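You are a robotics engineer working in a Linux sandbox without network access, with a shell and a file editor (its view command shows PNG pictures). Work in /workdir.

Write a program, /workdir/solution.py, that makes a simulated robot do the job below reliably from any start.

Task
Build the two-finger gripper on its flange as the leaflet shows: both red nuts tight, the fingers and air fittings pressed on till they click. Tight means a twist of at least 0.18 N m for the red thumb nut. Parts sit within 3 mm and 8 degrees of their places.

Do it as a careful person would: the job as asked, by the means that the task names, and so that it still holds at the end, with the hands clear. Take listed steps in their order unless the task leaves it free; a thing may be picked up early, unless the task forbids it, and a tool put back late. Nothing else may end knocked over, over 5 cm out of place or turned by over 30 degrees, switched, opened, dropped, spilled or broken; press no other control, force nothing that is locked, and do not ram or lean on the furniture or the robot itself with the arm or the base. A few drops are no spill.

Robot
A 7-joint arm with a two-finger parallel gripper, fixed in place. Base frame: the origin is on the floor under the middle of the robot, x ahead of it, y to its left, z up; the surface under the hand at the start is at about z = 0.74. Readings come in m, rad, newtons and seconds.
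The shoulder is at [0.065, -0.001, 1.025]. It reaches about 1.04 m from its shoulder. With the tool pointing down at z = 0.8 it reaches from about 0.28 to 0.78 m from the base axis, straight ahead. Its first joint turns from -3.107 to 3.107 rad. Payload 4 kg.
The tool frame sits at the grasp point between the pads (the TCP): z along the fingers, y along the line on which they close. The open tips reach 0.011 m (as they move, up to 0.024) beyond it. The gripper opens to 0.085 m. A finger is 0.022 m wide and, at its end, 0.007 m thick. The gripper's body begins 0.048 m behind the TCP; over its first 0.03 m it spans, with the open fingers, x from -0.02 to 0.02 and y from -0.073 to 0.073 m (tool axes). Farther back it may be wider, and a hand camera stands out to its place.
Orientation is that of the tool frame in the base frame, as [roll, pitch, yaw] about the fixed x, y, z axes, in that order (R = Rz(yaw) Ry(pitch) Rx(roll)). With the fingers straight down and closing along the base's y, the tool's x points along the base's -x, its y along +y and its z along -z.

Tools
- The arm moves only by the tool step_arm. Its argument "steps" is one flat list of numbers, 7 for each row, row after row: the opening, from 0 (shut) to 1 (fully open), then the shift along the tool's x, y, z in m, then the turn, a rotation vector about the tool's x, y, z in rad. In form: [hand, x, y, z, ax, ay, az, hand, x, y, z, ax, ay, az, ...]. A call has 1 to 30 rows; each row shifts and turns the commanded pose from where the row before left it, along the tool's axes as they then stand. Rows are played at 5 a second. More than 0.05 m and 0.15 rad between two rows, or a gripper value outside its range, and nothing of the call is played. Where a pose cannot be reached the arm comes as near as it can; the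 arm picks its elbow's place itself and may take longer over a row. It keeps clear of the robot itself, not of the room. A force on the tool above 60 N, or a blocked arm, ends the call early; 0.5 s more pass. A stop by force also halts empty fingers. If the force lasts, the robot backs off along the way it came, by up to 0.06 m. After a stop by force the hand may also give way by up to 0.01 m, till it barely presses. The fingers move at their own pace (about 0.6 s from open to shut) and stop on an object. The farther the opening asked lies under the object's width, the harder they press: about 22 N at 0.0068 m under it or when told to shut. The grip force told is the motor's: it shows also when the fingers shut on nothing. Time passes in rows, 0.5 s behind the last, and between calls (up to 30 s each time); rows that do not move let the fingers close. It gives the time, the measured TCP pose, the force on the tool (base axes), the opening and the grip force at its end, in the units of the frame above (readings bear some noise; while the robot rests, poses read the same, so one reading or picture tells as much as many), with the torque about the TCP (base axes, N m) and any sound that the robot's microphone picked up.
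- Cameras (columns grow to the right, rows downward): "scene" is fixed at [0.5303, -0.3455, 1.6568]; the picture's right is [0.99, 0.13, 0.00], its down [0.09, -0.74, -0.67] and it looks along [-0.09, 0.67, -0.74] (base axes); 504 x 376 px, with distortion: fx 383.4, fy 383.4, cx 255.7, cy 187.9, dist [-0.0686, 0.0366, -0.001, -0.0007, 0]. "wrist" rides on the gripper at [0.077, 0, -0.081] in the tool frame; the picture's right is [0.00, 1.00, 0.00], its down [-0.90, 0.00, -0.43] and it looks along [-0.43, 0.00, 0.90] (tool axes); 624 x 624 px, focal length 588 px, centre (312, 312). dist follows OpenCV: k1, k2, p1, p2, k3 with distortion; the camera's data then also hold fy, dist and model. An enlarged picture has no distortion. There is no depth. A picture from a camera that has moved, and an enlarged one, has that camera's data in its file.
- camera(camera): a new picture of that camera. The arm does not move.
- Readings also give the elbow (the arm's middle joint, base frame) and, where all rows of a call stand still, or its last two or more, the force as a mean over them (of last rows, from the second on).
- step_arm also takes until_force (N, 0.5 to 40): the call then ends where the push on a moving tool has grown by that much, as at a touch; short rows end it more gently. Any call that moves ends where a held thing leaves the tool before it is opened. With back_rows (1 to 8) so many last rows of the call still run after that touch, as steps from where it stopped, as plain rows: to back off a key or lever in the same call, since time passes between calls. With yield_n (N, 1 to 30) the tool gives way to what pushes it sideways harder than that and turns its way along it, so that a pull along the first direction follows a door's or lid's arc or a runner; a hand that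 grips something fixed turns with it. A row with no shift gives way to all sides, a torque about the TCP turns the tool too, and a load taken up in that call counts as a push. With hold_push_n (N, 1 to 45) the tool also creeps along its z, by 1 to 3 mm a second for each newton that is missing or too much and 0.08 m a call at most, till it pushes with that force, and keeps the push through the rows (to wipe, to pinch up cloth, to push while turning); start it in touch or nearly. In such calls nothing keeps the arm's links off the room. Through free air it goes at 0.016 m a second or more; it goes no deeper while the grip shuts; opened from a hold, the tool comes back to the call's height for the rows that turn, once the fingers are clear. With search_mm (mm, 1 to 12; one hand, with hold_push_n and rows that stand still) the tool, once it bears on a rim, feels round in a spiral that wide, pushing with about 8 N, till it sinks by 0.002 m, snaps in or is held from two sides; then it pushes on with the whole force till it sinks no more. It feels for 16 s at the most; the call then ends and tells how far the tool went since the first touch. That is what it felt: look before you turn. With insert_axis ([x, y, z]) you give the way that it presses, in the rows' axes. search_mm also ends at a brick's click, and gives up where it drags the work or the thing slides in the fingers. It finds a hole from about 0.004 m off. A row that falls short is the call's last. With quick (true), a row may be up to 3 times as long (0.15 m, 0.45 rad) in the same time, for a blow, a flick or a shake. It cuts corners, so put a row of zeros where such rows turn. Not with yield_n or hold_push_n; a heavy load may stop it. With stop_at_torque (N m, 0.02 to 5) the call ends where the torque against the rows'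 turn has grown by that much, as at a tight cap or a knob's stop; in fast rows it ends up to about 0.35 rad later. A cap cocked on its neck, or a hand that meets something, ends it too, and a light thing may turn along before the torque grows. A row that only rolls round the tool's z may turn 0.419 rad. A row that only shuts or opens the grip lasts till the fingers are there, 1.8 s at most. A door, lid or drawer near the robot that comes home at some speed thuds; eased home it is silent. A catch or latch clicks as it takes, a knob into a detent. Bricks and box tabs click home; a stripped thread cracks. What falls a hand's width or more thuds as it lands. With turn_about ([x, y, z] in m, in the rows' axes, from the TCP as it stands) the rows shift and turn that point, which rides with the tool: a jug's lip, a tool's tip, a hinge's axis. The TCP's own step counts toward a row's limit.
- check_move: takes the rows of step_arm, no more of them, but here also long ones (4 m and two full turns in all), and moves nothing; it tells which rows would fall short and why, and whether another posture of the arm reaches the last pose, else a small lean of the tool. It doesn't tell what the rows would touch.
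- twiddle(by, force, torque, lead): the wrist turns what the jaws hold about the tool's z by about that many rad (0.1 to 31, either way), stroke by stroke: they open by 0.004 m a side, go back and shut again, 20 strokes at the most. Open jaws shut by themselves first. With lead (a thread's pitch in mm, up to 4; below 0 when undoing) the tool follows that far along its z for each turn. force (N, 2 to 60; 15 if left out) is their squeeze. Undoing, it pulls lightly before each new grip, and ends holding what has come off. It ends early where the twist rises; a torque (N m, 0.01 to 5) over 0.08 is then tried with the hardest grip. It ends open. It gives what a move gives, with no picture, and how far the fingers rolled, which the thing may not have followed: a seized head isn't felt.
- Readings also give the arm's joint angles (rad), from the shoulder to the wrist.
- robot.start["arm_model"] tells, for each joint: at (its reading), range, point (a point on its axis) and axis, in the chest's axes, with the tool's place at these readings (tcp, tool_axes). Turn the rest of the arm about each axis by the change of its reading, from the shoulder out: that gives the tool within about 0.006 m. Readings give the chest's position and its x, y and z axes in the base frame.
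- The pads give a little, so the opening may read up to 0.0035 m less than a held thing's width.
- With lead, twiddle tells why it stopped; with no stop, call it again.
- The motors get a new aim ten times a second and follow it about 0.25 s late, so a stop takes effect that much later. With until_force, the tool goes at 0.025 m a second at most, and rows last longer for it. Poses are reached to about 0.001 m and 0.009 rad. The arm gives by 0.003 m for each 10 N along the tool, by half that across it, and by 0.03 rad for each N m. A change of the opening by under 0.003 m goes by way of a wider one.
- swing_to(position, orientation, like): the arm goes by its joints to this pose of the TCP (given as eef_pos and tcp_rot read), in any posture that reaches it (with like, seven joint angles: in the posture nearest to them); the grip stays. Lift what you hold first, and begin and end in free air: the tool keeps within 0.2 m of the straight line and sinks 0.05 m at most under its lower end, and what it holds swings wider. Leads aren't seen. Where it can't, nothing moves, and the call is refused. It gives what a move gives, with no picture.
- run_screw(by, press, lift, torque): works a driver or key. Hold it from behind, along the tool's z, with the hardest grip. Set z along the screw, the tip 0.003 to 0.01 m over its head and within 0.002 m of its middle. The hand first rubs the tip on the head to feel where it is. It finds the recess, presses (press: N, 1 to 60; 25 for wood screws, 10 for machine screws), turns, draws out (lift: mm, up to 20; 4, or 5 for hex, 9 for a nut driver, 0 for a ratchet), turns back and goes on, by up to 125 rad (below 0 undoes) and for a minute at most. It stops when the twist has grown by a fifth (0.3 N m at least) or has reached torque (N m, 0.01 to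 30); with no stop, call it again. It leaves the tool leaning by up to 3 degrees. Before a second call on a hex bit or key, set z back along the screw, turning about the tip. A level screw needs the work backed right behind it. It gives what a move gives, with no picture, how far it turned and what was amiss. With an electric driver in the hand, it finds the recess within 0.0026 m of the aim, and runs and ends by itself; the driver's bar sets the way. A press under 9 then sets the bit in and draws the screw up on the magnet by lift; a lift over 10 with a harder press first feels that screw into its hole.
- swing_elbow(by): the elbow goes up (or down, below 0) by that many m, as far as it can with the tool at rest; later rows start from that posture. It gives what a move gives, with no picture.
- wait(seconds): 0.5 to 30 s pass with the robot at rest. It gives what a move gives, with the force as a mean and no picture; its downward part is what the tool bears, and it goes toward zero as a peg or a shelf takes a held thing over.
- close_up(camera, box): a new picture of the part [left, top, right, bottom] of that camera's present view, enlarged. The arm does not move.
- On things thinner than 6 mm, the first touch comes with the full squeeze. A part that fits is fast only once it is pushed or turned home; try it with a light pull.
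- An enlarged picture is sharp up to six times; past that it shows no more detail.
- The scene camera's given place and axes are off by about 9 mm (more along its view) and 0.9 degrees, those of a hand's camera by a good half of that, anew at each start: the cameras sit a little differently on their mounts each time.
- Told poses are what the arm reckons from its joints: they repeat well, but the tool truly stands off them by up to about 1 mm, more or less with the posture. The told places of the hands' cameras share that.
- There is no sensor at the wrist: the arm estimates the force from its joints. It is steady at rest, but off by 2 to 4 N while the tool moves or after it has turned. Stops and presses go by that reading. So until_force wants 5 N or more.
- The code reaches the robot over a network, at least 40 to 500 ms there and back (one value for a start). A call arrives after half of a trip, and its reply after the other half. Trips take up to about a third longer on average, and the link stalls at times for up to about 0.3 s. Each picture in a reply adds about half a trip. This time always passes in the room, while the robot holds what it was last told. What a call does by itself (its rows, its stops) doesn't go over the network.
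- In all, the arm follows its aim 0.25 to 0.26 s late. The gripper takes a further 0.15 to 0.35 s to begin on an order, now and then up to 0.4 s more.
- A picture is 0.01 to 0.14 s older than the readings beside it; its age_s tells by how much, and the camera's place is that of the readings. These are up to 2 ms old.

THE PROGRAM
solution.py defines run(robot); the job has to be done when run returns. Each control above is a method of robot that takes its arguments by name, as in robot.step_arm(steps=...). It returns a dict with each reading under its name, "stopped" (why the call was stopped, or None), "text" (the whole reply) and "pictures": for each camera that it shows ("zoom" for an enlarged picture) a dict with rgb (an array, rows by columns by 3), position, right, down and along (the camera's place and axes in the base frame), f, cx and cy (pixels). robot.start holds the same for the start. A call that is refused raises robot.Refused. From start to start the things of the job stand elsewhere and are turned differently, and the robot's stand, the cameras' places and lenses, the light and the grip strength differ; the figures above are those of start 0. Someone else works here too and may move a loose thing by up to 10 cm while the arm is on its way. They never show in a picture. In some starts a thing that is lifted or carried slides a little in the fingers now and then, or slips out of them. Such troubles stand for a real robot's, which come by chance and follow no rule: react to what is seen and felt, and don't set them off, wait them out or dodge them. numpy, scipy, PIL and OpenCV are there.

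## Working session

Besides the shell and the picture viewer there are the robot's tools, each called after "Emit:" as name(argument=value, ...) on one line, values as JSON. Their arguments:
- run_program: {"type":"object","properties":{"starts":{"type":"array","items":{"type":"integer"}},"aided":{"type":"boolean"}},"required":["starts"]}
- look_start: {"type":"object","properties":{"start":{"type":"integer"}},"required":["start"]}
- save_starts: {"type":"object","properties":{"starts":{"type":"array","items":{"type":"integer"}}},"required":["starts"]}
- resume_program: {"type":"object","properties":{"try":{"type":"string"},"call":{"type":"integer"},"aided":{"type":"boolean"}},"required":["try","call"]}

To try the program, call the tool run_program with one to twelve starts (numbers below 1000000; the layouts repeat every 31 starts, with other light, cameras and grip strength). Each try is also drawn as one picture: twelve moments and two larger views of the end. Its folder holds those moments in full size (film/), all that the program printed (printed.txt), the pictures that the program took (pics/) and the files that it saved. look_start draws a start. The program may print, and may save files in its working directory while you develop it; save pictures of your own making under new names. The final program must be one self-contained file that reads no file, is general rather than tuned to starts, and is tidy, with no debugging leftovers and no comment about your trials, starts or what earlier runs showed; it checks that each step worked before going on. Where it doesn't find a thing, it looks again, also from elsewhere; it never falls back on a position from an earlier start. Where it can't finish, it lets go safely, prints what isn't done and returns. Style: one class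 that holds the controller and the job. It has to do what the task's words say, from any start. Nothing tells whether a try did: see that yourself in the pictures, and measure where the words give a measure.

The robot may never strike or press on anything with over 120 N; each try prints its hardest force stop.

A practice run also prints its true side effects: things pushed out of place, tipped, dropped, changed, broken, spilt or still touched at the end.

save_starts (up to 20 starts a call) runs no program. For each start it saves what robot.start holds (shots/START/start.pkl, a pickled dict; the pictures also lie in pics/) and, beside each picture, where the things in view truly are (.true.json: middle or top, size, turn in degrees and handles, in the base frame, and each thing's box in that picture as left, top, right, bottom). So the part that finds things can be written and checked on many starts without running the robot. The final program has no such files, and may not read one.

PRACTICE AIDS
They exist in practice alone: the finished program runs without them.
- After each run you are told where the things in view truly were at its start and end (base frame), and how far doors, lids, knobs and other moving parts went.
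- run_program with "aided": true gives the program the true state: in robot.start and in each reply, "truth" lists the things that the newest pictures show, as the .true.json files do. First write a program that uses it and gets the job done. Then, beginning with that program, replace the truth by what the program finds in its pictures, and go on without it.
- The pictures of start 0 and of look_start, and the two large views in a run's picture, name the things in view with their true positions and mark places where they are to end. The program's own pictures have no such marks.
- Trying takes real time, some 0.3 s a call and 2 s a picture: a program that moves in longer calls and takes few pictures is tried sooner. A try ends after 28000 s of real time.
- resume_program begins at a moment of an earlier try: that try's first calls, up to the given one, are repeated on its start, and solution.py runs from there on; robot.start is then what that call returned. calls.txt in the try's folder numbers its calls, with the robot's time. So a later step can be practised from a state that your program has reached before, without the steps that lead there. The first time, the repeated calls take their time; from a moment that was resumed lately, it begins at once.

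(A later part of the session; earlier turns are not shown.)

```bash
cd /workdir/dev; cat e_job.py | head -520
```

```text
# ---------------------------------------------------------------- the job

def kind(colours, period, every=180, *pinches, drop=0.0):
    """A kind of thing: its colours, the turn in degrees after which it looks the same, and how it is held.

    A pinch is the point between the fingertips, the line on which they close and the width there;
    it repeats every so many degrees. The part is let go drop mm above its seat.
    """
    return Record(colours=colours.split(), period=period, every=every, pinches=pinches, drop=drop)


X, Y, Z = np.eye(3)
PARTS = {
    "block": kind("brass", 180),
    "housing": kind("steel", 360, 180, ((0, -39.7, 14), Y, 32.5)),
    "cover": kind("blue", 180, 180, *[((x, 0, 6.2), Y, 58) for x in (0, 15, -15, 30, -30)]),
    "nut": kind("red", ROUND, 15, ((0, 0, 11), Y, 25.6), ((0, 0, 7.4), Z, 14.8)),
    "tip": kind("orange", 90, 90, ((0, 0, 11), Y, 20), ((0, 0, 9), Z, 17.9)),
    "pinion": kind("brass", 30, 30, ((0, 0, 10.5), apply(pose(yaw=15 * DEG), Y), 26.5), ((0, 0, 5.6), Z, 11.2),
                   drop=6.3),
    "sensor": kind("green", ROUND, 15, ((0, 0, 28.5), Y, 13.2), ((0, 0, 17), Z, 34)),
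    "fitting": kind("blue brass", 60, 30, ((0, 0, 15.5), Y, 15.5), ((0, 0, 14.5), Z, 28.9)),
    "finger": kind("black", 360, 90, ((0, 0, 27), Y, 15.9), ((0, 0, 24.5), Z, 49)),
    "dowel": kind("black", ROUND, 15, ((0, 0, 15.5), Y, 10), ((0, 0, 9.8), Z, 19.5), drop=1.6),
    "rack": kind("steel", 360, 180, ((20, 0, 18), Y, 8), ((0, 0, 6.5), X, 60), ((-10, 0, 5.6), Z, 11.2)),
}
SNAPPING = "finger", "fitting"


def step_of(name, x, y, z, yaw, entry, host=None):
    """A step of the leaflet: the seat on the flange, how far above it the part first meets
    the others, and the earlier step whose part it has to match."""
    return Record(name=name, seat=pose(x, y, z, yaw * DEG), entry=entry, host=host)


LEAFLET = [
    step_of("housing", 0, 0, 0, 0, 34),
    step_of("pinion", 0, 0, 5.9, 0, 11.7),
    step_of("rack", 6, 18.8, 5.9, 0, 11.7, host=1),
    step_of("rack", -6, -18.8, 5.9, 180, 11.7, host=1),
    step_of("dowel", 42, 0, 5.6, 0, 12),
    step_of("dowel", -42, 0, 5.6, 0, 12),
    step_of("cover", 0, 0, 17.6, 0, 17.8),
    step_of("nut", 68, 0, 25.1, 0, 8.9),
    step_of("nut", -68, 0, 25.1, 0, 8.9),
    step_of("finger", 26, 0, 26.4, 0, 9, host=2),
    step_of("finger", -26, 0, 26.4, 180, 9, host=3),
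    step_of("tip", 26, 0, 63.7, 0, 11.7, host=9),
    step_of("tip", -26, 0, 63.7, 0, 11.7, host=10),
    step_of("fitting", 34, -43, 9.7, 90, 7.9),
    step_of("fitting", -34, -43, 9.7, 90, 7.9),
    step_of("sensor", 0, -43, 5.6, 0, 12),
]

# The points, in the flange's axes, that the hand camera looks at to see the whole work area.
SURVEY = [(0, 90), (-160, 90), (-320, 90), (-320, -90), (-160, -90),
          (0, -90), (170, -90), (350, -90), (400, 110), (200, 90)]
PITCH_RADIUS = 12.0
TOOTH = 2 * np.pi
RACK_PLAY = 0.35
TIGHT = 0.18  # N m
ATTEMPTS = 10


def lookalikes(name, place):
    """The poses that are easily mistaken for this one: whole teeth further on, or with the hexagon turned."""
    shifts = [pose(teeth * TOOTH) for teeth in (-3, -2, -1, 1, 2, 3) if name == "rack"]
    turns = [pose(yaw=angle * DEG) for angle in (-20, -10, 10, 20, 30) if name == "fitting"]
    return [place @ change for change in shifts + turns]


def likeliest_offset(misses):
    """Where a seat most likely is, relative to where it was seen, given the offsets that have missed it."""
    grid = np.mgrid[-20:21, -20:21].reshape(2, -1).T / 10
    chance = np.exp(-np.square(grid).sum(1) / (2 * 0.7 ** 2))
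    for miss in misses:
        chance *= 1 - 0.9 * np.exp(-np.square(grid - miss).sum(1) / (2 * 0.45 ** 2))
    return grid[chance.argmax()]


class Builder:
    """Controls the arm and does the job."""

    def __init__(self, robot):
        self.robot = robot
        pieces = shapes()
        pieces["covered"] = pieces["housing"] + [(low + 17.6 * UP, high + 17.6 * UP, colour)
                                                 for low, high, colour in pieces["cover"]]
        self.models = {name: solid(some) for name, some in pieces.items()}
        self.rests = {name: resting_poses(self.models[name], PARTS[name].period) for name in PARTS}
        self.read(robot.start)
        self.aim, self.gap = self.hand, 85.0
        self.camera = inverse(self.hand) @ told_camera(robot.start["pictures"]["wrist"])
        self.base = self.table = self.held = None
        self.built, self.loose, self.furniture = [], [], np.zeros((0, 3))
        self.goal, self.shunned, self.vain, self.clicked = self.hand, [], [], False

    # ----- moving

    def read(self, reply):
        """Takes in the readings. A part snaps as it clicks home, and pops as it comes loose again."""
        self.reply = reply
        self.hand = frame(Rotation.from_euler("xyz", reply["tcp_rot"]).as_matrix(), np.array(reply["eef_pos"]) * 1000)
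        self.width = reply["finger_gap"] * 1000
        if "snap" in str(reply.get("heard")) or "pop" in str(reply.get("heard")):
            self.clicked = str(reply["heard"]).rfind("snap") > str(reply["heard"]).rfind("pop")

    def play(self, poses, **options):
        """Takes the hand through the poses, a row for each. True if it ended at a touch that was asked for."""
        self.goal = poses[-1]
        for first in range(0, len(poses), 30):
            path, rows = [self.aim] + poses[first:first + 30], []
            for before, after in zip(path, path[1:]):
                step = inverse(before) @ after
                rows += [self.gap / 85, *step[:3, 3] / 1000, *turn_between(np.eye(4), step)]
            self.read(self.robot.step_arm(steps=[float(v) for v in rows], **options))
            stop = self.reply["stopped"]
            if stop and "as was asked" not in stop:
                self.aim = self.hand
                raise RuntimeError(stop)
            self.aim = path[-1] if not stop else min(
                (blend(a, b, t) for a, b in zip(path, path[1:]) for t in np.linspace(0, 1, 6)),
                key=lambda p: np.linalg.norm(p[:3, 3] - self.hand[:3, 3]))
            if self.held and self.width < self.held.width / 2:
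                raise RuntimeError("it slipped out of the fingers")
            if stop:
                return True
        return False

    def move(self, *goals, stride=40.0):
        """Moves through free air in straight lines, and comes to rest."""
        poses = [self.aim]
        for goal in goals:
            poses += path_between(poses[-1], goal, stride)
        self.play(poses[1:] + poses[-1:] * 2)
        short = np.linalg.norm(self.hand[:3, 3] - self.aim[:3, 3]) + 50 * angle_between(self.hand, self.aim)
        self.aim = blend(self.aim, self.hand, 1.0 if short > 3 else 0.8)
        if short > 12:
            raise RuntimeError("the arm fell short of a pose")

    def feel(self, goal, stride=1.0, force=8.0):
        """Moves towards the goal until the push has grown by force. True if it has."""
        return self.play(path_between(self.aim, goal, stride), until_force=force)

    def grip(self, gap):
        self.gap = float(np.clip(gap, 0, 85))
        self.play([self.aim])

    def unwind(self):
        """Turns the wrist back to the middle of its range."""
        self.play([self.aim @ pose(yaw=angle) for angle in np.linspace(0, self.reply["joint angles"][6], 10)[1:]])

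    def swing(self, joints):
        """Keeps the hand's pose and takes the posture that is nearest to the joint angles."""
        angles = Rotation.from_matrix(self.aim[:3, :3]).as_euler("xyz")
        self.read(self.robot.swing_to(position=(self.aim[:3, 3] / 1000).tolist(), orientation=angles.tolist(),
                                      like=[float(angle) for angle in joints]))

    def straighten(self):
        """Takes the hand up and out of a strained pose, and brings a wrist that has flipped or wound up back."""
        with suppress(RuntimeError):
            self.move(raised(self.aim, np.clip(TABLE + 200 - self.aim[2, 3], 0, 60)), stride=10)
        joints, bearing = self.reply["joint angles"], azimuth(self.aim[:3, 3])
        if abs(joints[4]) > 130 * DEG or joints[5] < 0:
            bearing = min(bearing, 30 * DEG)
            with suppress(RuntimeError):
                self.move(raised(self.aim, 60), hand_at(apply(pose(yaw=bearing), (450, 0, TABLE + 330))))
            self.swing(np.r_[bearing, self.robot.start["joint angles"][1:6], 0])
        elif abs(joints[6]) > 150 * DEG:
            self.unwind()
        if strain(self.aim):
            reach = np.clip(np.hypot(*self.aim[:2, 3]), 450, 700)
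            self.move(hand_at(apply(pose(yaw=bearing), (reach, 0, TABLE + 200))), stride=25)

    def spare_elbow(self, goal):
        """Swings the elbow, where need be, so that it stays clear of the mast on the robot's stand."""
        joints = np.array(self.reply["joint angles"])
        swivel = joints[2] - np.array([0, 0.26 * (attitude(goal)[1] - attitude(self.aim)[1])])
        limit = 1.3 * (62 * DEG - max(azimuth(wrist_of(hand) + SHOULDER) for hand in (self.aim, goal)))
        change = min(max(0, -80 * DEG - swivel.min()), limit - swivel.max())
        if abs(change) > 3 * DEG:
            joints[[0, 2]] += (change + np.sign(change) * 5 * DEG) / 0.6
            try:
                self.swing(joints)
            except self.robot.Refused:
                self.read(self.robot.swing_elbow(by=0.03))

    def outline(self, gap):
        """Boxes round the hand and what it holds."""
        if not self.held:
            return hand_boxes(gap)
        corners = apply(self.held.place, self.models[self.held.name].hull)
        return np.vstack([hand_boxes(self.held.width), np.r_[corners.min(0), corners.max(0)]])

    def travel(self, goal):
        """Goes up, across above everything that stands on the table, and down to the goal."""
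        boxes, points = self.outline(self.gap), self.obstacles()
        hanging = max(-(boxes.reshape(-1, 2, 3) * end[2, :3]).min(1).sum(1).min() for end in (self.aim, goal))
        for height in TABLE + hanging + np.arange(60, 300, 15):
            up, over = (raised(end, max(0, height - end[2, 3])) for end in (self.aim, goal))
            if all(clearance(hand, boxes, points) > 10 for hand in path_between(up, over, 15)):
                break
        if np.linalg.norm(goal[:2, 3] - self.aim[:2, 3]) < 15 and angle_between(self.aim, goal) < 0.15:
            return self.move(goal, stride=20)
        self.move(up, stride=25)
        self.spare_elbow(goal)
        self.move(over, goal, stride=30 if self.held else 40)

    def clear_above(self, hand, least=60):
        """The first pose, at least so far above this one, in which the open hand is well clear."""
        points = self.obstacles()
        return raised(hand, next((by for by in range(least, 150, 10)
                                  if clearance(raised(hand, by), hand_boxes(85), points) > 8), 150))

    # ----- looking

    def look(self):
        view = view_of(self.robot.camera(camera="wrist")["pictures"]["wrist"], self.hand @ self.camera)
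        view.fingers = [(solid(pads(self.width) + links(self.width), spacing=30), self.hand)]
        return view

    def closer(self, view, points):
        """The view and, if the points fill little of it, an enlarged picture of them."""
        pixels = np.clip(project(view, points), 0, 623)
        half = int(max(np.ptp(pixels, axis=0).max() / 2 + 16, 52))
        if half > 240:
            return [view]
        u, v = np.clip((pixels.min(0) + pixels.max(0)) / 2, half, 624 - half).astype(int).tolist()
        reply = self.robot.close_up(camera="wrist", box=[u - half, v - half, u + half, v + half])
        zoom = view_of(reply["pictures"]["zoom"], view.camera)
        zoom.fingers = view.fingers
        return [view, zoom]

    def look_at(self, target, distance=400.0):
        """A view of the target from above, and from a distance that keeps the hand over the leaflet."""
        hands = []
        for tilt in sorted(range(0, 70, 5), key=lambda tilt: abs(tilt - 26)):
            hand = leaning_out(target, tilt * DEG)
            hand = pose(*target - apply(hand @ self.camera, distance * UP)) @ hand
            hands.append(raised(hand, max(0, TABLE + distance - 110 - hand[2, 3])))
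        self.gap = 85.0
        self.travel(self.clear_above(min(hands, key=strain), 0))
        return self.look()

    def calibrate(self, view):
        """Finds how the camera truly sits on the hand, from where it sees the pads. True if that is clear."""
        model, spread, view.fingers = solid(pads(self.width)), (5, 5, 5, DEG, DEG, DEG), []
        tries = search(model, [pose(*depth * view.camera[:3, 2]) @ self.hand for depth in range(-30, 31, 3)],
                       view, 15, 0.7, level=False)
        best = max((fit(model, place, [view], spread=spread) for place in tries), key=lambda r: r.score)
        corners = apply(best.place, model.hull)
        zooms = [self.closer(view, corners[side * model.hull[:, 1] > 0])[-1] for side in (1, -1)]
        best = fit(model, best.place, [view] + zooms, spread=spread)
        if best.score > 0.7:
            self.camera = inverse(best.place) @ view.camera
        return best.score > 0.7

    def find_flange(self):
        """Finds the flange roughly, in the scene picture or else from the hand, then closely."""
        if abs(self.reply["joint angles"][6] - attitude(self.aim)[1]) > np.pi:
            self.unwind()
        picture = self.robot.close_up(camera="scene", box=[0, 0, 504, 376])["pictures"]["zoom"]
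        for angle in None, 40, 0, 80, -40:
            view = view_of(picture, told_camera(picture)) if angle is None else self.look_at(
                apply(pose(yaw=angle * DEG), (600, 0, TABLE)), 550)
            contrast, rough = spot_flange(view)
            backdrops = apply(rough, [(x, 90, -16) for x in (0, 120, -120)])
            if contrast < 0.5 or not any(self.calibrate(self.look_at(spot)) for spot in backdrops):
                continue
            views = [self.look_at(apply(rough, (x, y, -16))) for x, y in ((-40, -60), (60, 40))]
            found = recognise(self.models["flange"], [rough @ pose(yaw=a * DEG) for a in range(-8, 9, 2)], views, 40)
            if found.score > 0.6:
                self.base = fit(self.models["flange"], found.place, views).place
                return
        raise RuntimeError("the flange was not found")

    def lying_at(self, name, spot, views, others, rests):
        """For each of the resting poses, the best fit of a part that lies so near the spot."""
        model = self.models[name]
        return [recognise(model, all_round(spot, rest, PARTS[name].period, 6 if model.radius > 50 else 10),
                          views, 10 + min(model.radius / 2, 28), others) for rest in rests]

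    def is_new(self, name, result):
        """Whether a fit is neither a known thing nor a faint likeness that was looked into in vain."""
        model = self.models[name]
        middles = [apply(at, model.middle) for body, at in self.things() if body is model]
< truncated lines 289-290 >
...       return all(np.linalg.norm(middle - apply(result.place, model.middle)) > model.radius / 2 for middle in middles)

    def survey(self, round_):
        """Looks over the table for the parts. Later rounds look from elsewhere, and allow for a fallen part."""
        shift = 45 * np.array([np.cos(2.4 * round_), np.sin(2.4 * round_)]) * (round_ > 0)
        views = [self.look_at(apply(self.base, (*shift + spot, -16))) for spot in SURVEY]
        earlier = [part for part in self.loose if not part.propped]
        self.table, self.loose, faint = chart(views, self.base), [], None
        needed = [step.name for step in LEAFLET[len(self.built):]] + ["block"]
        for name, about in PARTS.items():
            model, wanted, known = self.models[name], needed.count(name), self.things()
            fallen = round_ > 0 and name == needed[0]
            spots = likely_spots(self.table, about.colours, model.radius, known, wanted + 6 + round_) if wanted else []
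            rests = self.rests[name] if fallen else self.rests[name][:1]
            found = [likeliest(self.lying_at(name, (*spot[:2], TABLE), views, known, rests)) for spot in spots]
            found = sorted((result for result in found if result.score > 0.6), key=lambda result: -result.score)
            for result in found:
                unmoved = any(np.linalg.norm((part.place - result.place)[:3, 3]) < 4 for part in earlier)
                if wanted and (result.score > 0.74 or unmoved or not fallen) and self.is_new(name, result):
                    wanted -= 1
                    self.loose.append(Record(name=name, place=on_table(model, result.place), propped=False))
                    self.seen(name, result)  # DEV
            if wanted and fallen:
                faint = [apply(result.place, model.middle) for result in found if self.is_new(name, result)]
        self.map_unknown()
        if faint is not None:
            self.find_propped(LEAFLET[len(self.built)], faint, views, round_)
            self.map_unknown()

    def map_unknown(self):
        """Notes what else the chart shows, besides the known things."""
        self.free = self.table.top & ~taken(self.table, self.things())
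        self.furniture = furniture(self.table, self.things())

    def look_round(self, spot, round_=0, distance=230):
        """Yields three close views of a spot, from different sides."""
        for k in range(3):
            yield self.look_at(apply(pose(*spot, round_ + k * 120 * DEG), (50, 0, 0)), distance)

    def propped_at(self, name, spot, views, round_):
        """The best fit of a part that lies near the spot at any tilt."""
        model, period = self.models[name], PARTS[name].period
        for view in views:
            view.ignored = morph(outlines(view, self.things()), cv2.MORPH_DILATE, 5)
        scattered = unit(np.random.default_rng(round_).normal(size=(600, 3)))
        downs = [*(-rest[2, :3] for rest in self.rests[name]), *scattered]
        downs = distinct([down for down in downs if down[2] < 0.1 or not is_reversible(model)], period)
        places = [place for down in downs for place in all_round(spot, lying(model, down), period, 15)]
        places = [pose(*spot - apply(place, model.middle)) @ place for place in places]
        results = [recognise(model, [raised(place, depth) for place in places], views, 10 + 0.7 * model.radius,
                             self.things(), True) for depth in range(-16, 8 + int(model.radius), 8)]
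        self.note("propped " + name, best_of(results), model, views, pose(*spot))  # DEV
        return likeliest([result for result in results if self.is_new(name, result)] or results)

    def confirm(self, name, guess, round_):
        """Takes a propped part among the loose ones if views from all round bear the guess out. True if they do.

        A part may look much the same from several sides, so it is also tried turned by quarters.
        """
        model, others = self.models[name], self.things()
        middle = apply(guess.place, model.middle)
        views = list(self.look_round(middle, round_ + 1))
        rivals = [guess.place] + [turned_about(guess.place, middle, angle * DEG * axis)
                                  for axis, angle in product(guess.place[:3, :2].T, (90, 180, 270))
                                  if not is_reversible(model)]
        found = likeliest([recognise(model, [place], views, 0, others, True) for place in rivals])
        self.note("confirm " + name, found, model, views, guess.place)  # DEV
        if found.score < 0.55 or found.score + guess.score < 1.3:
            self.vain.append((name, middle))
            return False
        place = fit(model, found.place, views, others, spread=(2, 2, 2, 5 * DEG, 5 * DEG, 5 * DEG)).place
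        self.loose.append(Record(name=name, place=place, propped=True))
        return True

    def find_propped(self, step, faint, views, round_):
        """Looks closely for a fallen part: on the assembly, against another thing, or where it was faintly seen."""
        model, guesses = self.models[step.name], []
        close = list(self.look_round(apply(self.base, (0, -10, 25)), round_, 250))
        self.refit_base(close[0])
        middle = footprints(self.table, self.assembly(), 15)
        beside = footprints(self.table, self.things(), 20) & ~middle & morph(self.table.top, cv2.MORPH_ERODE, 30 / CELL)
        on_top = [*odd_spots(self.table, middle, close, self.things(), model.radius)[:3],
                  apply(self.base @ step.seat, model.middle)]
        around = [*faint[:2], *odd_spots(self.table, beside, views, self.things(), model.radius)[:2]]
        for k, spot in enumerate(on_top + around):
            views = close if k < len(on_top) else list(self.look_round(spot, round_))
            guess = self.propped_at(step.name, spot, views, round_)
            if guess.score < 0.7:
                guesses.append(guess)
            elif self.is_new(step.name, guess) and self.confirm(step.name, guess, round_):
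                return
        for guess in sorted(guesses, key=lambda guess: -guess.score)[:2]:
            if guess.score > 0.5 and self.is_new(step.name, guess) and self.confirm(step.name, guess, round_):
                return

    def assembly(self, but=None):
        if self.base is None:
            return []
        return [(self.models["flange"], self.base)] + [(self.models[part.name], self.base @ part.place)
                                                       for part in self.built if part is not but]

    def things(self, but=None):
        return self.assembly() + [(self.models[part.name], part.place) for part in self.loose if part is not but]

    def obstacles(self, near=None, but=None):
        points = np.vstack([self.furniture] + [apply(place, model.dots) for model, place in self.things(but)])
        if near is None:
            return points
        return points[np.linalg.norm(points[:, :2] - near[:2], axis=1) < 180 + 2.5 * (points[:, 2] - TABLE)]

    def refit_base(self, view, others=()):
        """Fits the big parts of the assembly, which tell best where it is."""
        names = [part.name for part in self.built]
        model = self.models["covered" if "cover" in names else "housing" if names else "flange"]
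        small = [thing for thing, name in zip(self.assembly()[1:], names) if name not in ("housing", "cover")]
        result = fit(model, self.base, [view], [*others, *small], slack=2, most=900,
                     spread=(0.7, 0.7, 0.3, 0.1 * DEG, 0.1 * DEG, 0.3 * DEG))
        self.note("base", result, model, [view], self.base)  # DEV
        if result.score > 0.5:
            self.base = result.place

    def refit_built(self, part, place, views, others=(), spread=(0.5, 0.5, 2, DEG, DEG, 3 * DEG)):
        """Fits a part of the assembly, from a pose and to a pose that are both in the flange's axes."""
        spread = np.array(spread) * [1, 1, 1, 1, 1, 1 if PARTS[part.name].period > ROUND else 0.01]
        result = fit(self.models[part.name], self.base @ place, views, [*others, *self.assembly(part)],
                     spread=spread, axes=self.base[:3, :3])
        self.note("built " + part.name, result, self.models[part.name], views, self.base @ part.place, self.base[:3, :3])  # DEV
        result.place = inverse(self.base) @ result.place
        return result

    # ----- planning

    def awkward(self, hand, gap, points):
        """How hard a pose of the hand among the points is; infinite if it cannot be taken."""
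        pad, rest = lowest(hand, gap)
        if hand[2, 2] > -0.45 or pad < TABLE - 7 or rest < TABLE + 5 or strain(hand) or strain(raised(hand, 60)):
            return np.inf
        room = clearance(hand, hand_boxes(gap), points)
        failures = sum(np.linalg.norm(hand[:2, 3] - other[:2, 3]) < 25 and np.abs(hand - other)[:3, :3].max() < 0.2
                       for other in self.shunned)
        lean, roll = attitude(hand)
        cost = max(0, 4 - room) ** 2 + 2 * max(0, TABLE - pad) + np.linalg.norm(lean) / DEG / 5 + abs(roll) / 4
        return cost + 8 * failures if room > -0.5 else np.inf

    def holds(self, part, shifts=(0, -4, 4, -7, 7)):
        """The ways to take a part where it lies, the easiest first. place is the part's pose in the hand.

        The pinch lies 5 mm behind the ends of the pads, less where the ground is in the way, and
        one of the shifts off their middle.
        """
        model, about = self.models[part.name], PARTS[part.name]
        near, own = self.obstacles(part.place[:3, 3], part), apply(part.place, model.dots)
        floor, found = own[:, 2].min(), []
        pitches = range(-45, 46, 15) if model.radius > 50 else range(-60, 61, 15)
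        for rank, (point, line, width) in enumerate(about.pinches):
            lines = [line, -line] if line[2] else [apply(pose(yaw=a * DEG), line) for a in range(0, 360, about.every)]
            for closing, pitch, shift in product(lines @ part.place[:3, :3].T, pitches, shifts):
                bank = np.arcsin(np.clip(closing[2], -1, 1))
                if abs(bank) > (40 if part.propped else 27) * DEG:
                    continue
                hand = (pose(*apply(part.place, point), azimuth(closing) - np.pi / 2) @ turn(bank * X)
                        @ turn(pitch * DEG * Y) @ pose(shift, 0, tip_reach(width) - 5) @ DOWN)
                hand = raised(hand, max(0, floor + 1 - lowest(hand, width)[0]))
                x, y, z = apply(inverse(hand) @ part.place, point)
                cover = min(11 - abs(x), tip_reach(width) - z)
                for gap, narrow in ((width + 10, 0), (width + 5, 2)) if cover > 1.5 and abs(y) < 1.5 else ():
                    cost = narrow + rank + 3 * (5 - cover) + abs(bank / DEG) + abs(shift) / 2
                    cost += self.awkward(hand, gap, near)
                    if cost < np.inf and clearance(hand, hand_boxes(gap), own) > 0:
                        found.append(Record(name=part.name, place=inverse(hand) @ part.place, point=point,
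                                            width=width, gap=gap, cost=cost))
        return sorted(found, key=lambda hold: hold.cost)

    def seating_cost(self, hold, seat, entry, points):
        """How hard it is to put a part that is held so into the seat, with a free view of it."""
        hand = self.base @ raised(seat, PARTS[hold.name].drop - 1.5 * (hold.name in SNAPPING)) @ inverse(hold.place)
        lean = np.arccos(np.clip(-hold.place[2, 2], -1, 1)) / DEG
        if lean > 50 or hold.name == "nut" and (lean > 4 or np.hypot(*apply(hold.place, hold.point)[:2]) > 2):
            return np.inf
        cost = self.awkward(hand, hold.width + 5, points)
        if cost < np.inf:
            eye, hull = raised(hand @ self.camera, entry + 12)[:3, 3], self.models[hold.name].hull[::8]
            sight = apply(self.base @ raised(seat, entry + 12), hull) - eye
            cost += 6 * sum((cast(body, at, eye, unit(sight))[0] < np.linalg.norm(sight, axis=1)).mean()
                            for body, at in self.assembly()[8:])
        return cost

    def plan_seating(self, holds, step):
        """The best of the holds for a step, with the seat turned to suit it, or None."""
        points, costs, best = self.obstacles(apply(self.base, step.seat[:3, 3])), {}, Record(cost=np.inf)
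        for hold in takewhile(lambda hold: hold.cost < best.cost, holds):
            for spin in range(0, 360, PARTS[step.name].period):
                seat = step.seat @ pose(yaw=spin * DEG)
                key = tuple(np.round((seat @ inverse(hold.place))[:3] * [20, 20, 20, 1]).flat)
                if key not in costs:
                    costs[key] = self.seating_cost(hold, seat, step.entry, points)
                if hold.cost + costs[key] < best.cost:
                    best = Record(cost=hold.cost + costs[key], hold=hold, seat=seat)
        return best if best.cost < np.inf else None

    def free_spots(self, radius):
        """A few points of the table, the best first, with room round them and in easy reach."""
        cells, spots = self.table.cells, []
        room = ndimage.distance_transform_edt(self.free & ~footprints(self.table, self.things(), 2)) * CELL
        merit = (np.minimum(room, radius + 55) - 0.02 * np.linalg.norm(cells - self.base[:3, 3], axis=2)
                 - np.maximum(0, np.abs(np.hypot(cells[..., 0], cells[..., 1]) - 630) - 70) / 2)
        for _ in range(4):
            spots.append(cells[np.unravel_index(merit.argmax(), merit.shape)] * [1, 1, 0] + TABLE * UP)
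            merit[np.linalg.norm(cells - spots[-1], axis=2) < 60] = -np.inf
        return spots

    def parkings(self, holds, rest, spot):
        """For each turn on a spot of the table, the best of the holds to set a part down in a resting pose."""
        points, tried, best = self.obstacles(spot), set(), {}
        period = 360 if rest[2, 2] > 0.99 else PARTS[holds[0].name].period
        spins = [rest @ pose(yaw=angle * DEG) for angle in range(0, 360, period)]
        for hold in holds:
            slopes = [(spun @ inverse(hold.place))[2] for spun in spins]
            k = min(range(len(spins)), key=lambda k: (round(abs(slopes[k][1]), 1), slopes[k][2]))
            key = hold.width, *np.round(slopes[k] * [20, 20, 20, 1])
            for yaw in range(0, 360, 30) if key not in tried and abs(slopes[k][1]) < 0.5 else ():
                place, least = pose(*spot, yaw * DEG) @ spins[k], best[yaw].cost if yaw in best else np.inf
                cost = hold.cost + 10 * abs(place[:2, 2] @ unit(spot[:2]))
                if cost < least:
                    cost += self.awkward(place @ inverse(hold.place), hold.width + 10, points)
                if cost < least:
                    best[yaw] = Record(cost=cost, hold=hold, seat=None, place=place)
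            tried.add(key)
        return sorted(best.values(), key=lambda plan: plan.cost)

    def plan_parking(self, holds, least=None):
```

```bash
cd /workdir/dev; sed -n '520,960p' e_job.py
```

```text
    def plan_parking(self, holds, least=None):
        """The best way to set a part down as upright as it can be (at least so much), or None.

        A part that lies head down is turned by a quarter, from where it tips onto its foot.
        One that has to stay lying is laid so that the next grip can get it more upright.
        """
        if not holds:
            return None
        name, model = holds[0].name, self.models[holds[0].name]
        rests = self.rests[name] + [lying(model, unit(rest[2, 2] * rest[2, :3] - UP))
                                    for rest in self.rests[name] if -0.9 < rest[2, 2] < -0.2]
        rests = [rest for rest in rests if least is None or rest[2, 2] > least]
        rests.sort(key=lambda rest: -round(rest[2, 2], 1))
        for rest, spot in product(rests, self.free_spots(model.radius)):
            for plan in self.parkings(holds, rest, spot)[:4]:
                if rest[2, 2] > 0.85 or least is not None or self.plan_parking(
                        self.holds(Record(name=name, place=plan.place, propped=False)), rest[2, 2] + 0.3):
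                    return plan
        return None

    def plan_dropping(self, hold):
        """The plan to set a part down on a free spot just as it hangs in the hand."""
        model = self.models[hold.name]
        place = on_table(model, hand_at(self.free_spots(model.radius)[0]) @ hold.place)
        return Record(cost=hold.cost, hold=hold, seat=None, place=place)

    def plan(self, part, step):
        """How to take a part: straight to its seat, else to a better place on the table; None if neither."""
        for shifts in ((0,), (-4, 4, -7, 7)) if part.place[2, 2] > 0.99 else ():
            holds = self.holds(part, shifts)
            plan = self.plan_seating(holds, step) or self.plan_parking(holds, 0.99)
            if plan:
                return plan
        holds = self.holds(part)
        return self.plan_parking(holds) or (self.plan_dropping(holds[0]) if holds and part.propped else None)

    def behind(self, part, way):
        """Yields poses of the shut hand from which it can push a part one way, each with its cost."""
        model = self.models[part.name]
        dots, middle = apply(part.place, model.dots), apply(part.place, model.middle)
        across, floor = (dots - middle) @ np.cross(UP, way), dots[:, 2].min() + 1
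        leans, rolls = ((0,), (0, 45, -45, 90)) if part.propped else ((0, 20, 35, 45, 55), (0,))
        for share, height in product((0.7, -0.7, 0.4, -0.4, 0), np.linspace(floor, dots[:, 2].max() - 3, 4)):
            edge = dots[(np.abs(across - share * np.abs(across).max()) < 8) & (dots[:, 2] > height + 2)]
            for lean, roll in product(leans, rolls) if len(edge) else ():
                spot = edge[(edge @ way).argmin()] - 15 * way
                hand = leaning_out(spot, lean * DEG) @ pose(z=5 - tip_reach(0), yaw=roll * DEG)
                cost = height - floor + (10 * abs(share) if part.propped else -spot @ way / 2 - 40 * abs(share))
                yield raised(hand, height - lowest(hand, 0)[0]), cost

    def pushes(self, part):
        """Yields the ways to push a part: a propped one into the open, else its nearer end towards the robot."""
        model, things = self.models[part.name], self.things(part)
        middle = apply(part.place, model.middle)
        others, points = self.obstacles(middle, part), self.obstacles(middle)
        for bearing in range(0, 360, 15) if part.propped else [0]:
            way = apply(pose(yaw=bearing * DEG), -unit(np.r_[middle[:2], 0]))
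            jam = sum(overlap(model, pose(*by * way + 2 * UP) @ part.place, things) for by in range(6, 50, 8))
            room = np.linalg.norm((others - middle - 45 * way)[:, :2], axis=1).min(initial=60)
            for hand, cost in self.behind(part, way):
                cost += self.awkward(hand, 0, points)
                free = list(takewhile(lambda by: self.awkward(pose(*by * way) @ hand, 0, others) < np.inf,
                                      (15, 30, 45, 60) if cost < np.inf else ()))
                if len(free) > 1:
                    yield Record(cost=cost + 100 * jam - room - free[-1], hand=hand, shift=free[-1] * way)

    # ----- handling

    def look_before(self, part, plan):
        """A close view of a part: from above the planned grip if that is steep enough."""
        ready = self.clear_above(part.place @ inverse(plan.hold.place)) if plan else None
        if ready is None or ready[2, 2] > -0.85:
            return self.look_at(apply(part.place, self.models[part.name].middle), 200)
        self.gap = 85.0
        self.travel(ready)
        return self.look()

    def inspect(self, part, view):
        """Updates the pose of a part on the table from a close view. True if it lies about as it was thought to."""
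        model, before, others = self.models[part.name], part.place, self.things(part)
        middle = apply(before, model.middle)
        spins = [0] if PARTS[part.name].period == ROUND and abs(before[2, 2]) > 0.99 else range(-9, 10, 3)
        turned = [turned_about(before, middle, spin * DEG * UP) for spin in spins]
        guesses = [recognise(model, turned, [view], 12, others),
                   *self.lying_at(part.name, (*middle[:2], TABLE), [view], others, self.rests[part.name])]
        guesses += [recognise(model, [place], [view], 0, others)
                    for place in [before, *lookalikes(part.name, best_of(guesses).place)]]
        guess = best_of(guesses)
        self.note("guess " + part.name + str([round(float(g.score), 2) for g in guesses]), guess, model, [view], before)  # DEV
        fits = []
        if guess.score > 0.55:
            views = self.closer(view, apply(guess.place, model.hull))
            spread = 2, 2, 0.05, 0.02 * DEG, 0.02 * DEG, 3 * DEG if len(spins) > 1 else FIXED
            fits = [fit(model, rival.place, views, others, spread=spread, prior=on_table(model, rival.place))
                    for rival in guesses if rival.score > guess.score - 0.2]
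        found = fits and likeliest(fits, lambda result: 1 + 0.15 * (angle_between(before, result.place) < 0.2))
        if found: self.note("loose " + part.name + str([(round(float(g.score), 2), g.count) for g in fits]).replace(" ", ""), found, model, views, before)  # DEV
        if not found or found.score < 0.55:
            self.vain.append((part.name, middle))
            raise RuntimeError("it is not where it was seen")
        part.place = found.place
        return (np.linalg.norm(apply(part.place, model.middle) - middle) < 3
                and angle_between(before, part.place) < 0.1)

    def lower(self, goal):
        """Comes straight down to the goal, the last part of the way by feel."""
        self.move(raised(goal, self.aim[2, 3] - goal[2, 3]), raised(goal, 30))
        if self.feel(goal, stride=4, force=10) and self.hand[2, 3] > goal[2, 3] + 2:
            raise RuntimeError("the fingers met something on their way down")

    def pick(self, part, hold):
        goal = part.place @ inverse(hold.place)
        self.gap = hold.gap
        if np.linalg.norm(goal[:2, 3] - self.aim[:2, 3]) > 15 or angle_between(self.aim, goal) > 0.15:
            self.travel(self.clear_above(goal))
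        self.lower(goal)
        self.grip(0)
        if abs(self.width - hold.width) > 2.5:
            raise RuntimeError("the fingers did not close on it")
        shift = apply(inverse(self.hand) @ part.place, hold.point) - apply(hold.place, hold.point)
        hold.place = pose(shift[0], 0, shift[2]) @ hold.place
        self.held = hold
        self.loose = [other for other in self.loose if other is not part]

    def release(self, room):
        """Opens the fingers by so many mm and withdraws them upwards."""
        width, self.held = self.held.width, None
        self.grip(width + room)
        self.move(raised(self.aim, 20), self.clear_above(self.aim), stride=10)

    def measure(self):
        """Looks how the held part sits in the fingers, where it may slide or roll. The view, or None if unclear."""
        held, model, view = self.held, self.models[self.held.name], self.look()
        axes, place, others = self.hand[:3, :3], self.hand @ self.held.place, self.assembly()
        corners, pivot = apply(place, model.hull), apply(place, held.point)
        views = self.closer(view, np.vstack([corners + 4 * axes[:, 0], corners - 4 * axes[:, 0]]))
        rolls, spread = range(-25, 31, 5) if held.name == "fitting" else [0], (1.5, FIXED, 0.1, FIXED, 2 * DEG, FIXED)
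        unmoved = best_of([fit(model, place @ pose(yaw=a * DEG), views, others, 2, spread, axes) for a in rolls])
        slid, starts = [unmoved], lookalikes(held.name, place)
        for depth in -6, -3, 0, 3, 6:
            places = [pose(*depth * view.camera[:3, 2]) @ turned_about(place, pivot, tilt * DEG * axes[:, 1])
                      for tilt in range(-30, 31, 5)]
            starts += search(model, places, views[-1], 8, 0.5, level=False, keep=1)
        slid += [fit(model, start, views, others, most=200, spread=(3, 0.5, 3, FIXED, 5 * DEG, FIXED), axes=axes)
                 for start in starts]
        spread = 1.5, 0.3, 0.1, 0.5 * DEG, 2 * DEG, DEG if PARTS[held.name].period > ROUND else FIXED
        found, slid = (fit(model, rough.place, views, others, 0.2, spread, axes) for rough in (unmoved, best_of(slid)))
        self.note("held " + held.name, found, model, views, place, axes)  # DEV
        if slid.score > found.score + 0.1:
            found = slid
            self.note("slid " + held.name, found, model, views, place, axes)  # DEV
        if found.score < 0.35:
            return None
        held.place = inverse(self.hand) @ found.place
        return view

    def park(self, plan=None):
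        """Sets the held part down on a free spot of the table."""
        self.held.cost, name = 0.0, self.held.name
        place = (plan or self.plan_parking([self.held]) or self.plan_dropping(self.held)).place
        self.travel(raised(place, 30) @ inverse(self.held.place))
        self.measure()
        if self.awkward(place @ inverse(self.held.place), self.held.width + 10, self.obstacles()) == np.inf:
            place = on_table(self.models[name], self.hand @ self.held.place)
        self.move(raised(place, 15) @ inverse(self.held.place), stride=10)
        self.feel(raised(place, -10) @ inverse(self.held.place), force=6)
        self.release(10)
        self.loose.append(Record(name=name, place=place, propped=False))

    def shove(self, part):
        """Pushes a part that cannot be gripped where it lies with the shut fingers, and looks for it again."""
        push = min(self.pushes(part), key=lambda push: push.cost, default=None)
        self.pushed(part, push)  # DEV
        if not push:
            raise RuntimeError("the fingers cannot get at it")
        self.gap = 0.0
        self.travel(self.clear_above(push.hand))
        self.shunned.append(push.hand)
        self.lower(push.hand)
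        self.feel(pose(*push.shift) @ push.hand, stride=4, force=15)
        back = pose(*-3 * unit(push.shift)) @ self.aim
        self.move(back, self.clear_above(back), stride=15)
        self.survey(1)

    def fetch(self, step):
        """Picks a part up so that it can go into its seat, after standing it up or moving it if need be."""
        for _ in range(12):
            parts = [part for part in self.loose if part.name == step.name]
            if not parts:
                raise RuntimeError("it was not found")
            plans = [(self.plan(part, step), part) for part in [part for part in parts if part.propped] or parts]
            plan, part = min(plans, key=lambda p: p[0].cost + 50 * (p[0].seat is None) if p[0] else np.inf)
            self.planned(part, plan)  # DEV
            if not part.propped and not self.inspect(part, self.look_before(part, plan)):
                continue
            if not plan:
                self.shove(part)
                continue
            self.pick(part, plan.hold)
            self.move(raised(self.aim, 20), stride=10)
            if plan.seat is not None:
                return plan.seat
            self.park(plan)
        raise RuntimeError("no way was found to take it")

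    def refit_host(self, host, view, others=()):
        """Sees where a part that can slide or turn in the housing stands now."""
        views = self.closer(view, apply(self.base @ host.place, self.models[host.name].hull))
        slide, spin = (0.4, 5 * DEG) if host.name == "pinion" else (2, 0.5 * DEG)
        spread = slide, 0.4, 0.1, 0.2 * DEG, 0.2 * DEG, spin
        found = self.refit_built(host, host.place, views, others, spread)
        if found.score < 0.8 and host.name != "pinion":
            slid = best_of([self.refit_built(host, pose(by) @ host.seat, views, others, spread) for by in range(-6, 7, 2)])
            found = slid if slid.score > found.score + 0.1 else found
        if found.score > 0.7 and found.count > 80:
            host.place = found.place

    def matched(self, step, seat):
        """The seat, shifted to suit the part that this one meshes with or goes on."""
        if step.host is None:
            return seat
        host = self.built[step.host]
        if host.name == "pinion":
            return seat @ pose(-PITCH_RADIUS * wrap(yaw_of(host.place), 30 * DEG), -RACK_PLAY)
        return pose(*apply(host.place @ inverse(host.seat), seat[:3, 3])[:2] - seat[:2, 3]) @ seat

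    def hand_for(self, seat, above=0.0):
        return self.base @ raised(seat, above) @ inverse(self.held.place)

    def height_over(self, seat):
        return apply(inverse(self.base @ seat) @ self.hand @ self.held.place, self.held.point)[2] - self.held.point[2]

    def press_home(self, step, seat):
        """Lowers the held part until it bears, and helps it on where that is safe. True if it went in."""
        drop, snaps = PARTS[step.name].drop, step.name in SNAPPING
        enough = step.entry - 1.2 if step.name == "nut" else drop + 2

        def is_in():
            return self.clicked and (snaps or self.height_over(seat) < enough)

        self.clicked &= not snaps
        self.move(self.hand_for(seat, step.entry + 3), stride=5)
        self.feel(self.hand_for(seat, drop or -2.5))
        if not is_in() and step.name in ("dowel", "fitting", "sensor"):
            self.inserted(step, seat, "spiral", self.height_over(seat))  # DEV
            self.read(self.robot.step_arm(steps=[0.0] * 14, hold_push_n=14 if snaps else 8, search_mm=2.5,
                                          insert_axis=(-self.hand[2, :3]).tolist()))
            self.aim = self.hand
        for force in (12, 18) if step.name not in ("rack", "nut") else ():
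            if not is_in() and self.height_over(seat) < step.entry - 1.5:
                self.inserted(step, seat, f"push {force}", self.height_over(seat))  # DEV
                self.feel(self.hand_for(seat, drop or -8), force=force)
        return is_in()

    def stays_in(self):
        """Opens the fingers round the held part. True unless a snap gives as they do; then they take it again."""
        self.grip(self.held.width + 5)
        if not self.clicked:
            self.grip(0)
        return self.clicked

    def insert(self, step, seat):
        """Puts the held part into its seat; after each miss it looks again and aims a little aside."""
        misses = []
        for _ in range(7):
            self.travel(self.hand_for(seat, step.entry + 12))
            view, part = self.measure(), [(self.models[step.name], self.hand @ self.held.place)]
            if not view:
                raise RuntimeError("it cannot be made out between the fingers")
            self.refit_base(view, part)
            if step.host is not None:
                self.refit_host(self.built[step.host], view, part)
            target, points = self.matched(step, seat), self.obstacles(self.hand[:3, 3])
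            if self.seating_cost(self.held, raised(target, 1.5), step.entry, points) == np.inf:
                raise RuntimeError("it has slid too far in the fingers")
            aside = likeliest_offset(misses)
            done = self.press_home(step, pose(*aside) @ target)
            self.inserted(step, pose(*aside) @ target, aside, self.height_over(seat))  # DEV
            reached = inverse(self.base) @ self.hand @ self.held.place
            offset = apply(reached, self.held.point) - apply(target, self.held.point)
            if not done:
                misses.append(offset[:2])
            elif abs(offset[0] + target[0, 3] - seat[0, 3]) > {"rack": 0.7, "finger": 1.8}.get(step.name, np.inf):
                self.feel(self.hand_for(seat, 0.7 * (step.name == "rack")), stride=0.7)
                target = seat
            if done and (step.name == "nut" or self.stays_in()):
                return target
            self.move(raised(self.aim, step.entry + 5 - self.height_over(seat)), stride=5)
        raise RuntimeError("it does not go in")

    def twist(self, seat, by, torque):
        """Turns the held nut along its thread. True if the twist rose to the torque.

        The hand drifts while it turns, so it is set round the nut afresh whenever it is open.
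        """
        if self.width > self.held.width + 3:
            centre = apply(self.base @ seat, (5 + tip_reach(self.held.width)) * UP)
            self.feel(hand_at(centre, roll=attitude(self.aim)[1]), stride=2)
        self.read(self.robot.twiddle(by=by, force=15, torque=torque, lead=float(np.sign(by))))
        self.aim, self.gap = self.hand, self.width
        if self.width < self.held.width / 2:
            raise RuntimeError("it slipped out of the fingers")
        return "torque asked for" in str(self.reply["stopped"])

    def tighten(self, seat):
        """Turns the nut down until it is tight, then further for a margin; else takes it off again."""
        if any(self.twist(seat, 31, TIGHT + 0.02) for _ in range(12)):
            self.twist(seat, 2, TIGHT + 0.14)
            return
        for _ in range(12):
            if self.width > self.held.width + 3:
                self.twist(seat, -31, 0.6)
        self.grip(0)
        raise RuntimeError("it does not get tight")

    def is_home(self, name, place, seat):
        """Whether a part at a pose, given in the flange's axes, sits in the seat."""
        model, error = self.models[name], inverse(seat) @ place
        twist = 0 if name in ("pinion", "fitting") else wrap(yaw_of(error), PARTS[name].period * DEG)
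        return ((np.abs(apply(error, model.middle) - model.middle) < (2.5, 2.5, 4)).all()
                and error[2, 2] > np.cos(6 * DEG) and abs(twist) < 7.6 * DEG)

    def is_seated(self, part, view):
        """Fits a part that was put in, and tells whether it sits in its place."""
        self.refit_base(view)
        corners = apply(self.base @ raised(part.place, 2), self.models[part.name].hull)
        found = self.refit_built(part, part.place, self.closer(view, corners))
        seated = found.score > 0.55 and self.is_home(part.name, found.place, part.seat)
        if seated:
            part.place = pose(*found.place[:2, 3], part.seat[2, 3], yaw_of(found.place))
        return seated

    # ----- the steps

    def lying_in_seat(self, step):
        """The loose part of a step that has come to lie in its seat, or a nut on its stud; else None."""
        heights = (0, 5) if step.name == "nut" else (0,) if self.clicked else ()
        for part, height in product(self.loose, heights):
            place = inverse(self.base) @ part.place
            if part.name == step.name and self.is_home(part.name, place, raised(step.seat, height)):
                return part
        return None

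    def put_in(self, step):
        """Fetches the part of a step, puts it in, and checks that it sits there."""
        there = self.lying_in_seat(step)
        if there and step.name != "nut":
            self.loose = [other for other in self.loose if other is not there]
            return self.built.append(Record(name=step.name, seat=step.seat, place=inverse(self.base) @ there.place))
        if step.name in ("housing", "finger"):
            view = self.look_at(apply(self.base, (0, 0, 20)), 220)
            self.refit_base(view)
            if step.host is not None:
                self.refit_host(self.built[step.host], view)
        if there:
            there.place = self.base @ step.seat
            plan = self.plan_seating(self.holds(there), step)
            if not plan:
                raise RuntimeError("the fingers cannot get at it")
            self.pick(there, plan.hold)
        seat = step.seat if there else self.fetch(step)
        part = Record(name=step.name, seat=seat, place=seat if there else self.insert(step, seat))
        if step.name == "nut":
            self.tighten(seat)
        self.built.append(part)
        self.release(5)
        if step.name == "nut":
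            self.unwind()
        self.grip(85)
        if not self.clicked or not self.is_seated(part, self.look()) and not any(
                self.is_seated(part, view) for view in self.look_round(apply(self.base, seat[:3, 3]))):
            self.built.pop()
            raise RuntimeError("it does not sit in its place")

    def recover(self):
        """Gets clear after a trouble, and sets down what is still in the hand."""
        if self.held and self.width < self.held.width / 2:
            self.held = None
        if not self.held:
            self.grip(self.width + 6)
        self.straighten()
        if self.held:
            self.park()

    def do(self, number):
        """Does a step of the leaflet; after a trouble it gets clear, looks again and starts anew."""
        self.clicked = LEAFLET[number].name not in SNAPPING
        for attempt in range(ATTEMPTS):
            try:
                if attempt:
                    self.recover()
                if self.base is None:
                    self.find_flange()
                if attempt or self.table is None:
                    self.survey(attempt)
                if len(self.built) == number:
                    self.put_in(LEAFLET[number])
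                return
            except (RuntimeError, self.robot.Refused) as trouble:
                print(f"Step {number + 1}, {LEAFLET[number].name}: {trouble}")
                self.shunned.append(self.goal)
        raise RuntimeError(f"the {LEAFLET[number].name} could not be fitted")

    def withdraw(self):
        """Lets go of what is held, on the table if that can be done, and takes the hand clear."""
        for _ in range(3):
            with suppress(RuntimeError, self.robot.Refused):
                self.recover()
                return self.move(raised(self.aim, max(0, TABLE + 220 - self.aim[2, 3])))
        with suppress(RuntimeError, self.robot.Refused):
            if self.held:
                self.feel(raised(self.aim, TABLE - self.aim[2, 3]), stride=3)
                self.release(10)

    def review(self):
        """Looks at the finished gripper, and names the outer parts that are not seen in their places."""
        doubtful = [part for part in self.built if part.name not in ("housing", "pinion", "rack", "dowel")]
        for side in (-60, -60), (60, -60), (0, 70):
            if doubtful:
                view = self.look_at(apply(self.base, (*side, 30)), 260)
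                doubtful = [part for part in doubtful if not self.is_seated(part, view)]
        if doubtful:
            print(f"Not seen in place at the end: {', '.join(part.name for part in doubtful)}.")

    def run(self):
        try:
            for number in range(len(LEAFLET)):
                self.do(number)
            self.review()
        except (RuntimeError, self.robot.Refused) as trouble:
            left = ", ".join(step.name for step in LEAFLET[len(self.built):]) or "none"
            print(f"Stopped: {trouble}. Parts not fitted: {left}.")
        self.withdraw()


def run(robot):
    Builder(robot).run()
```

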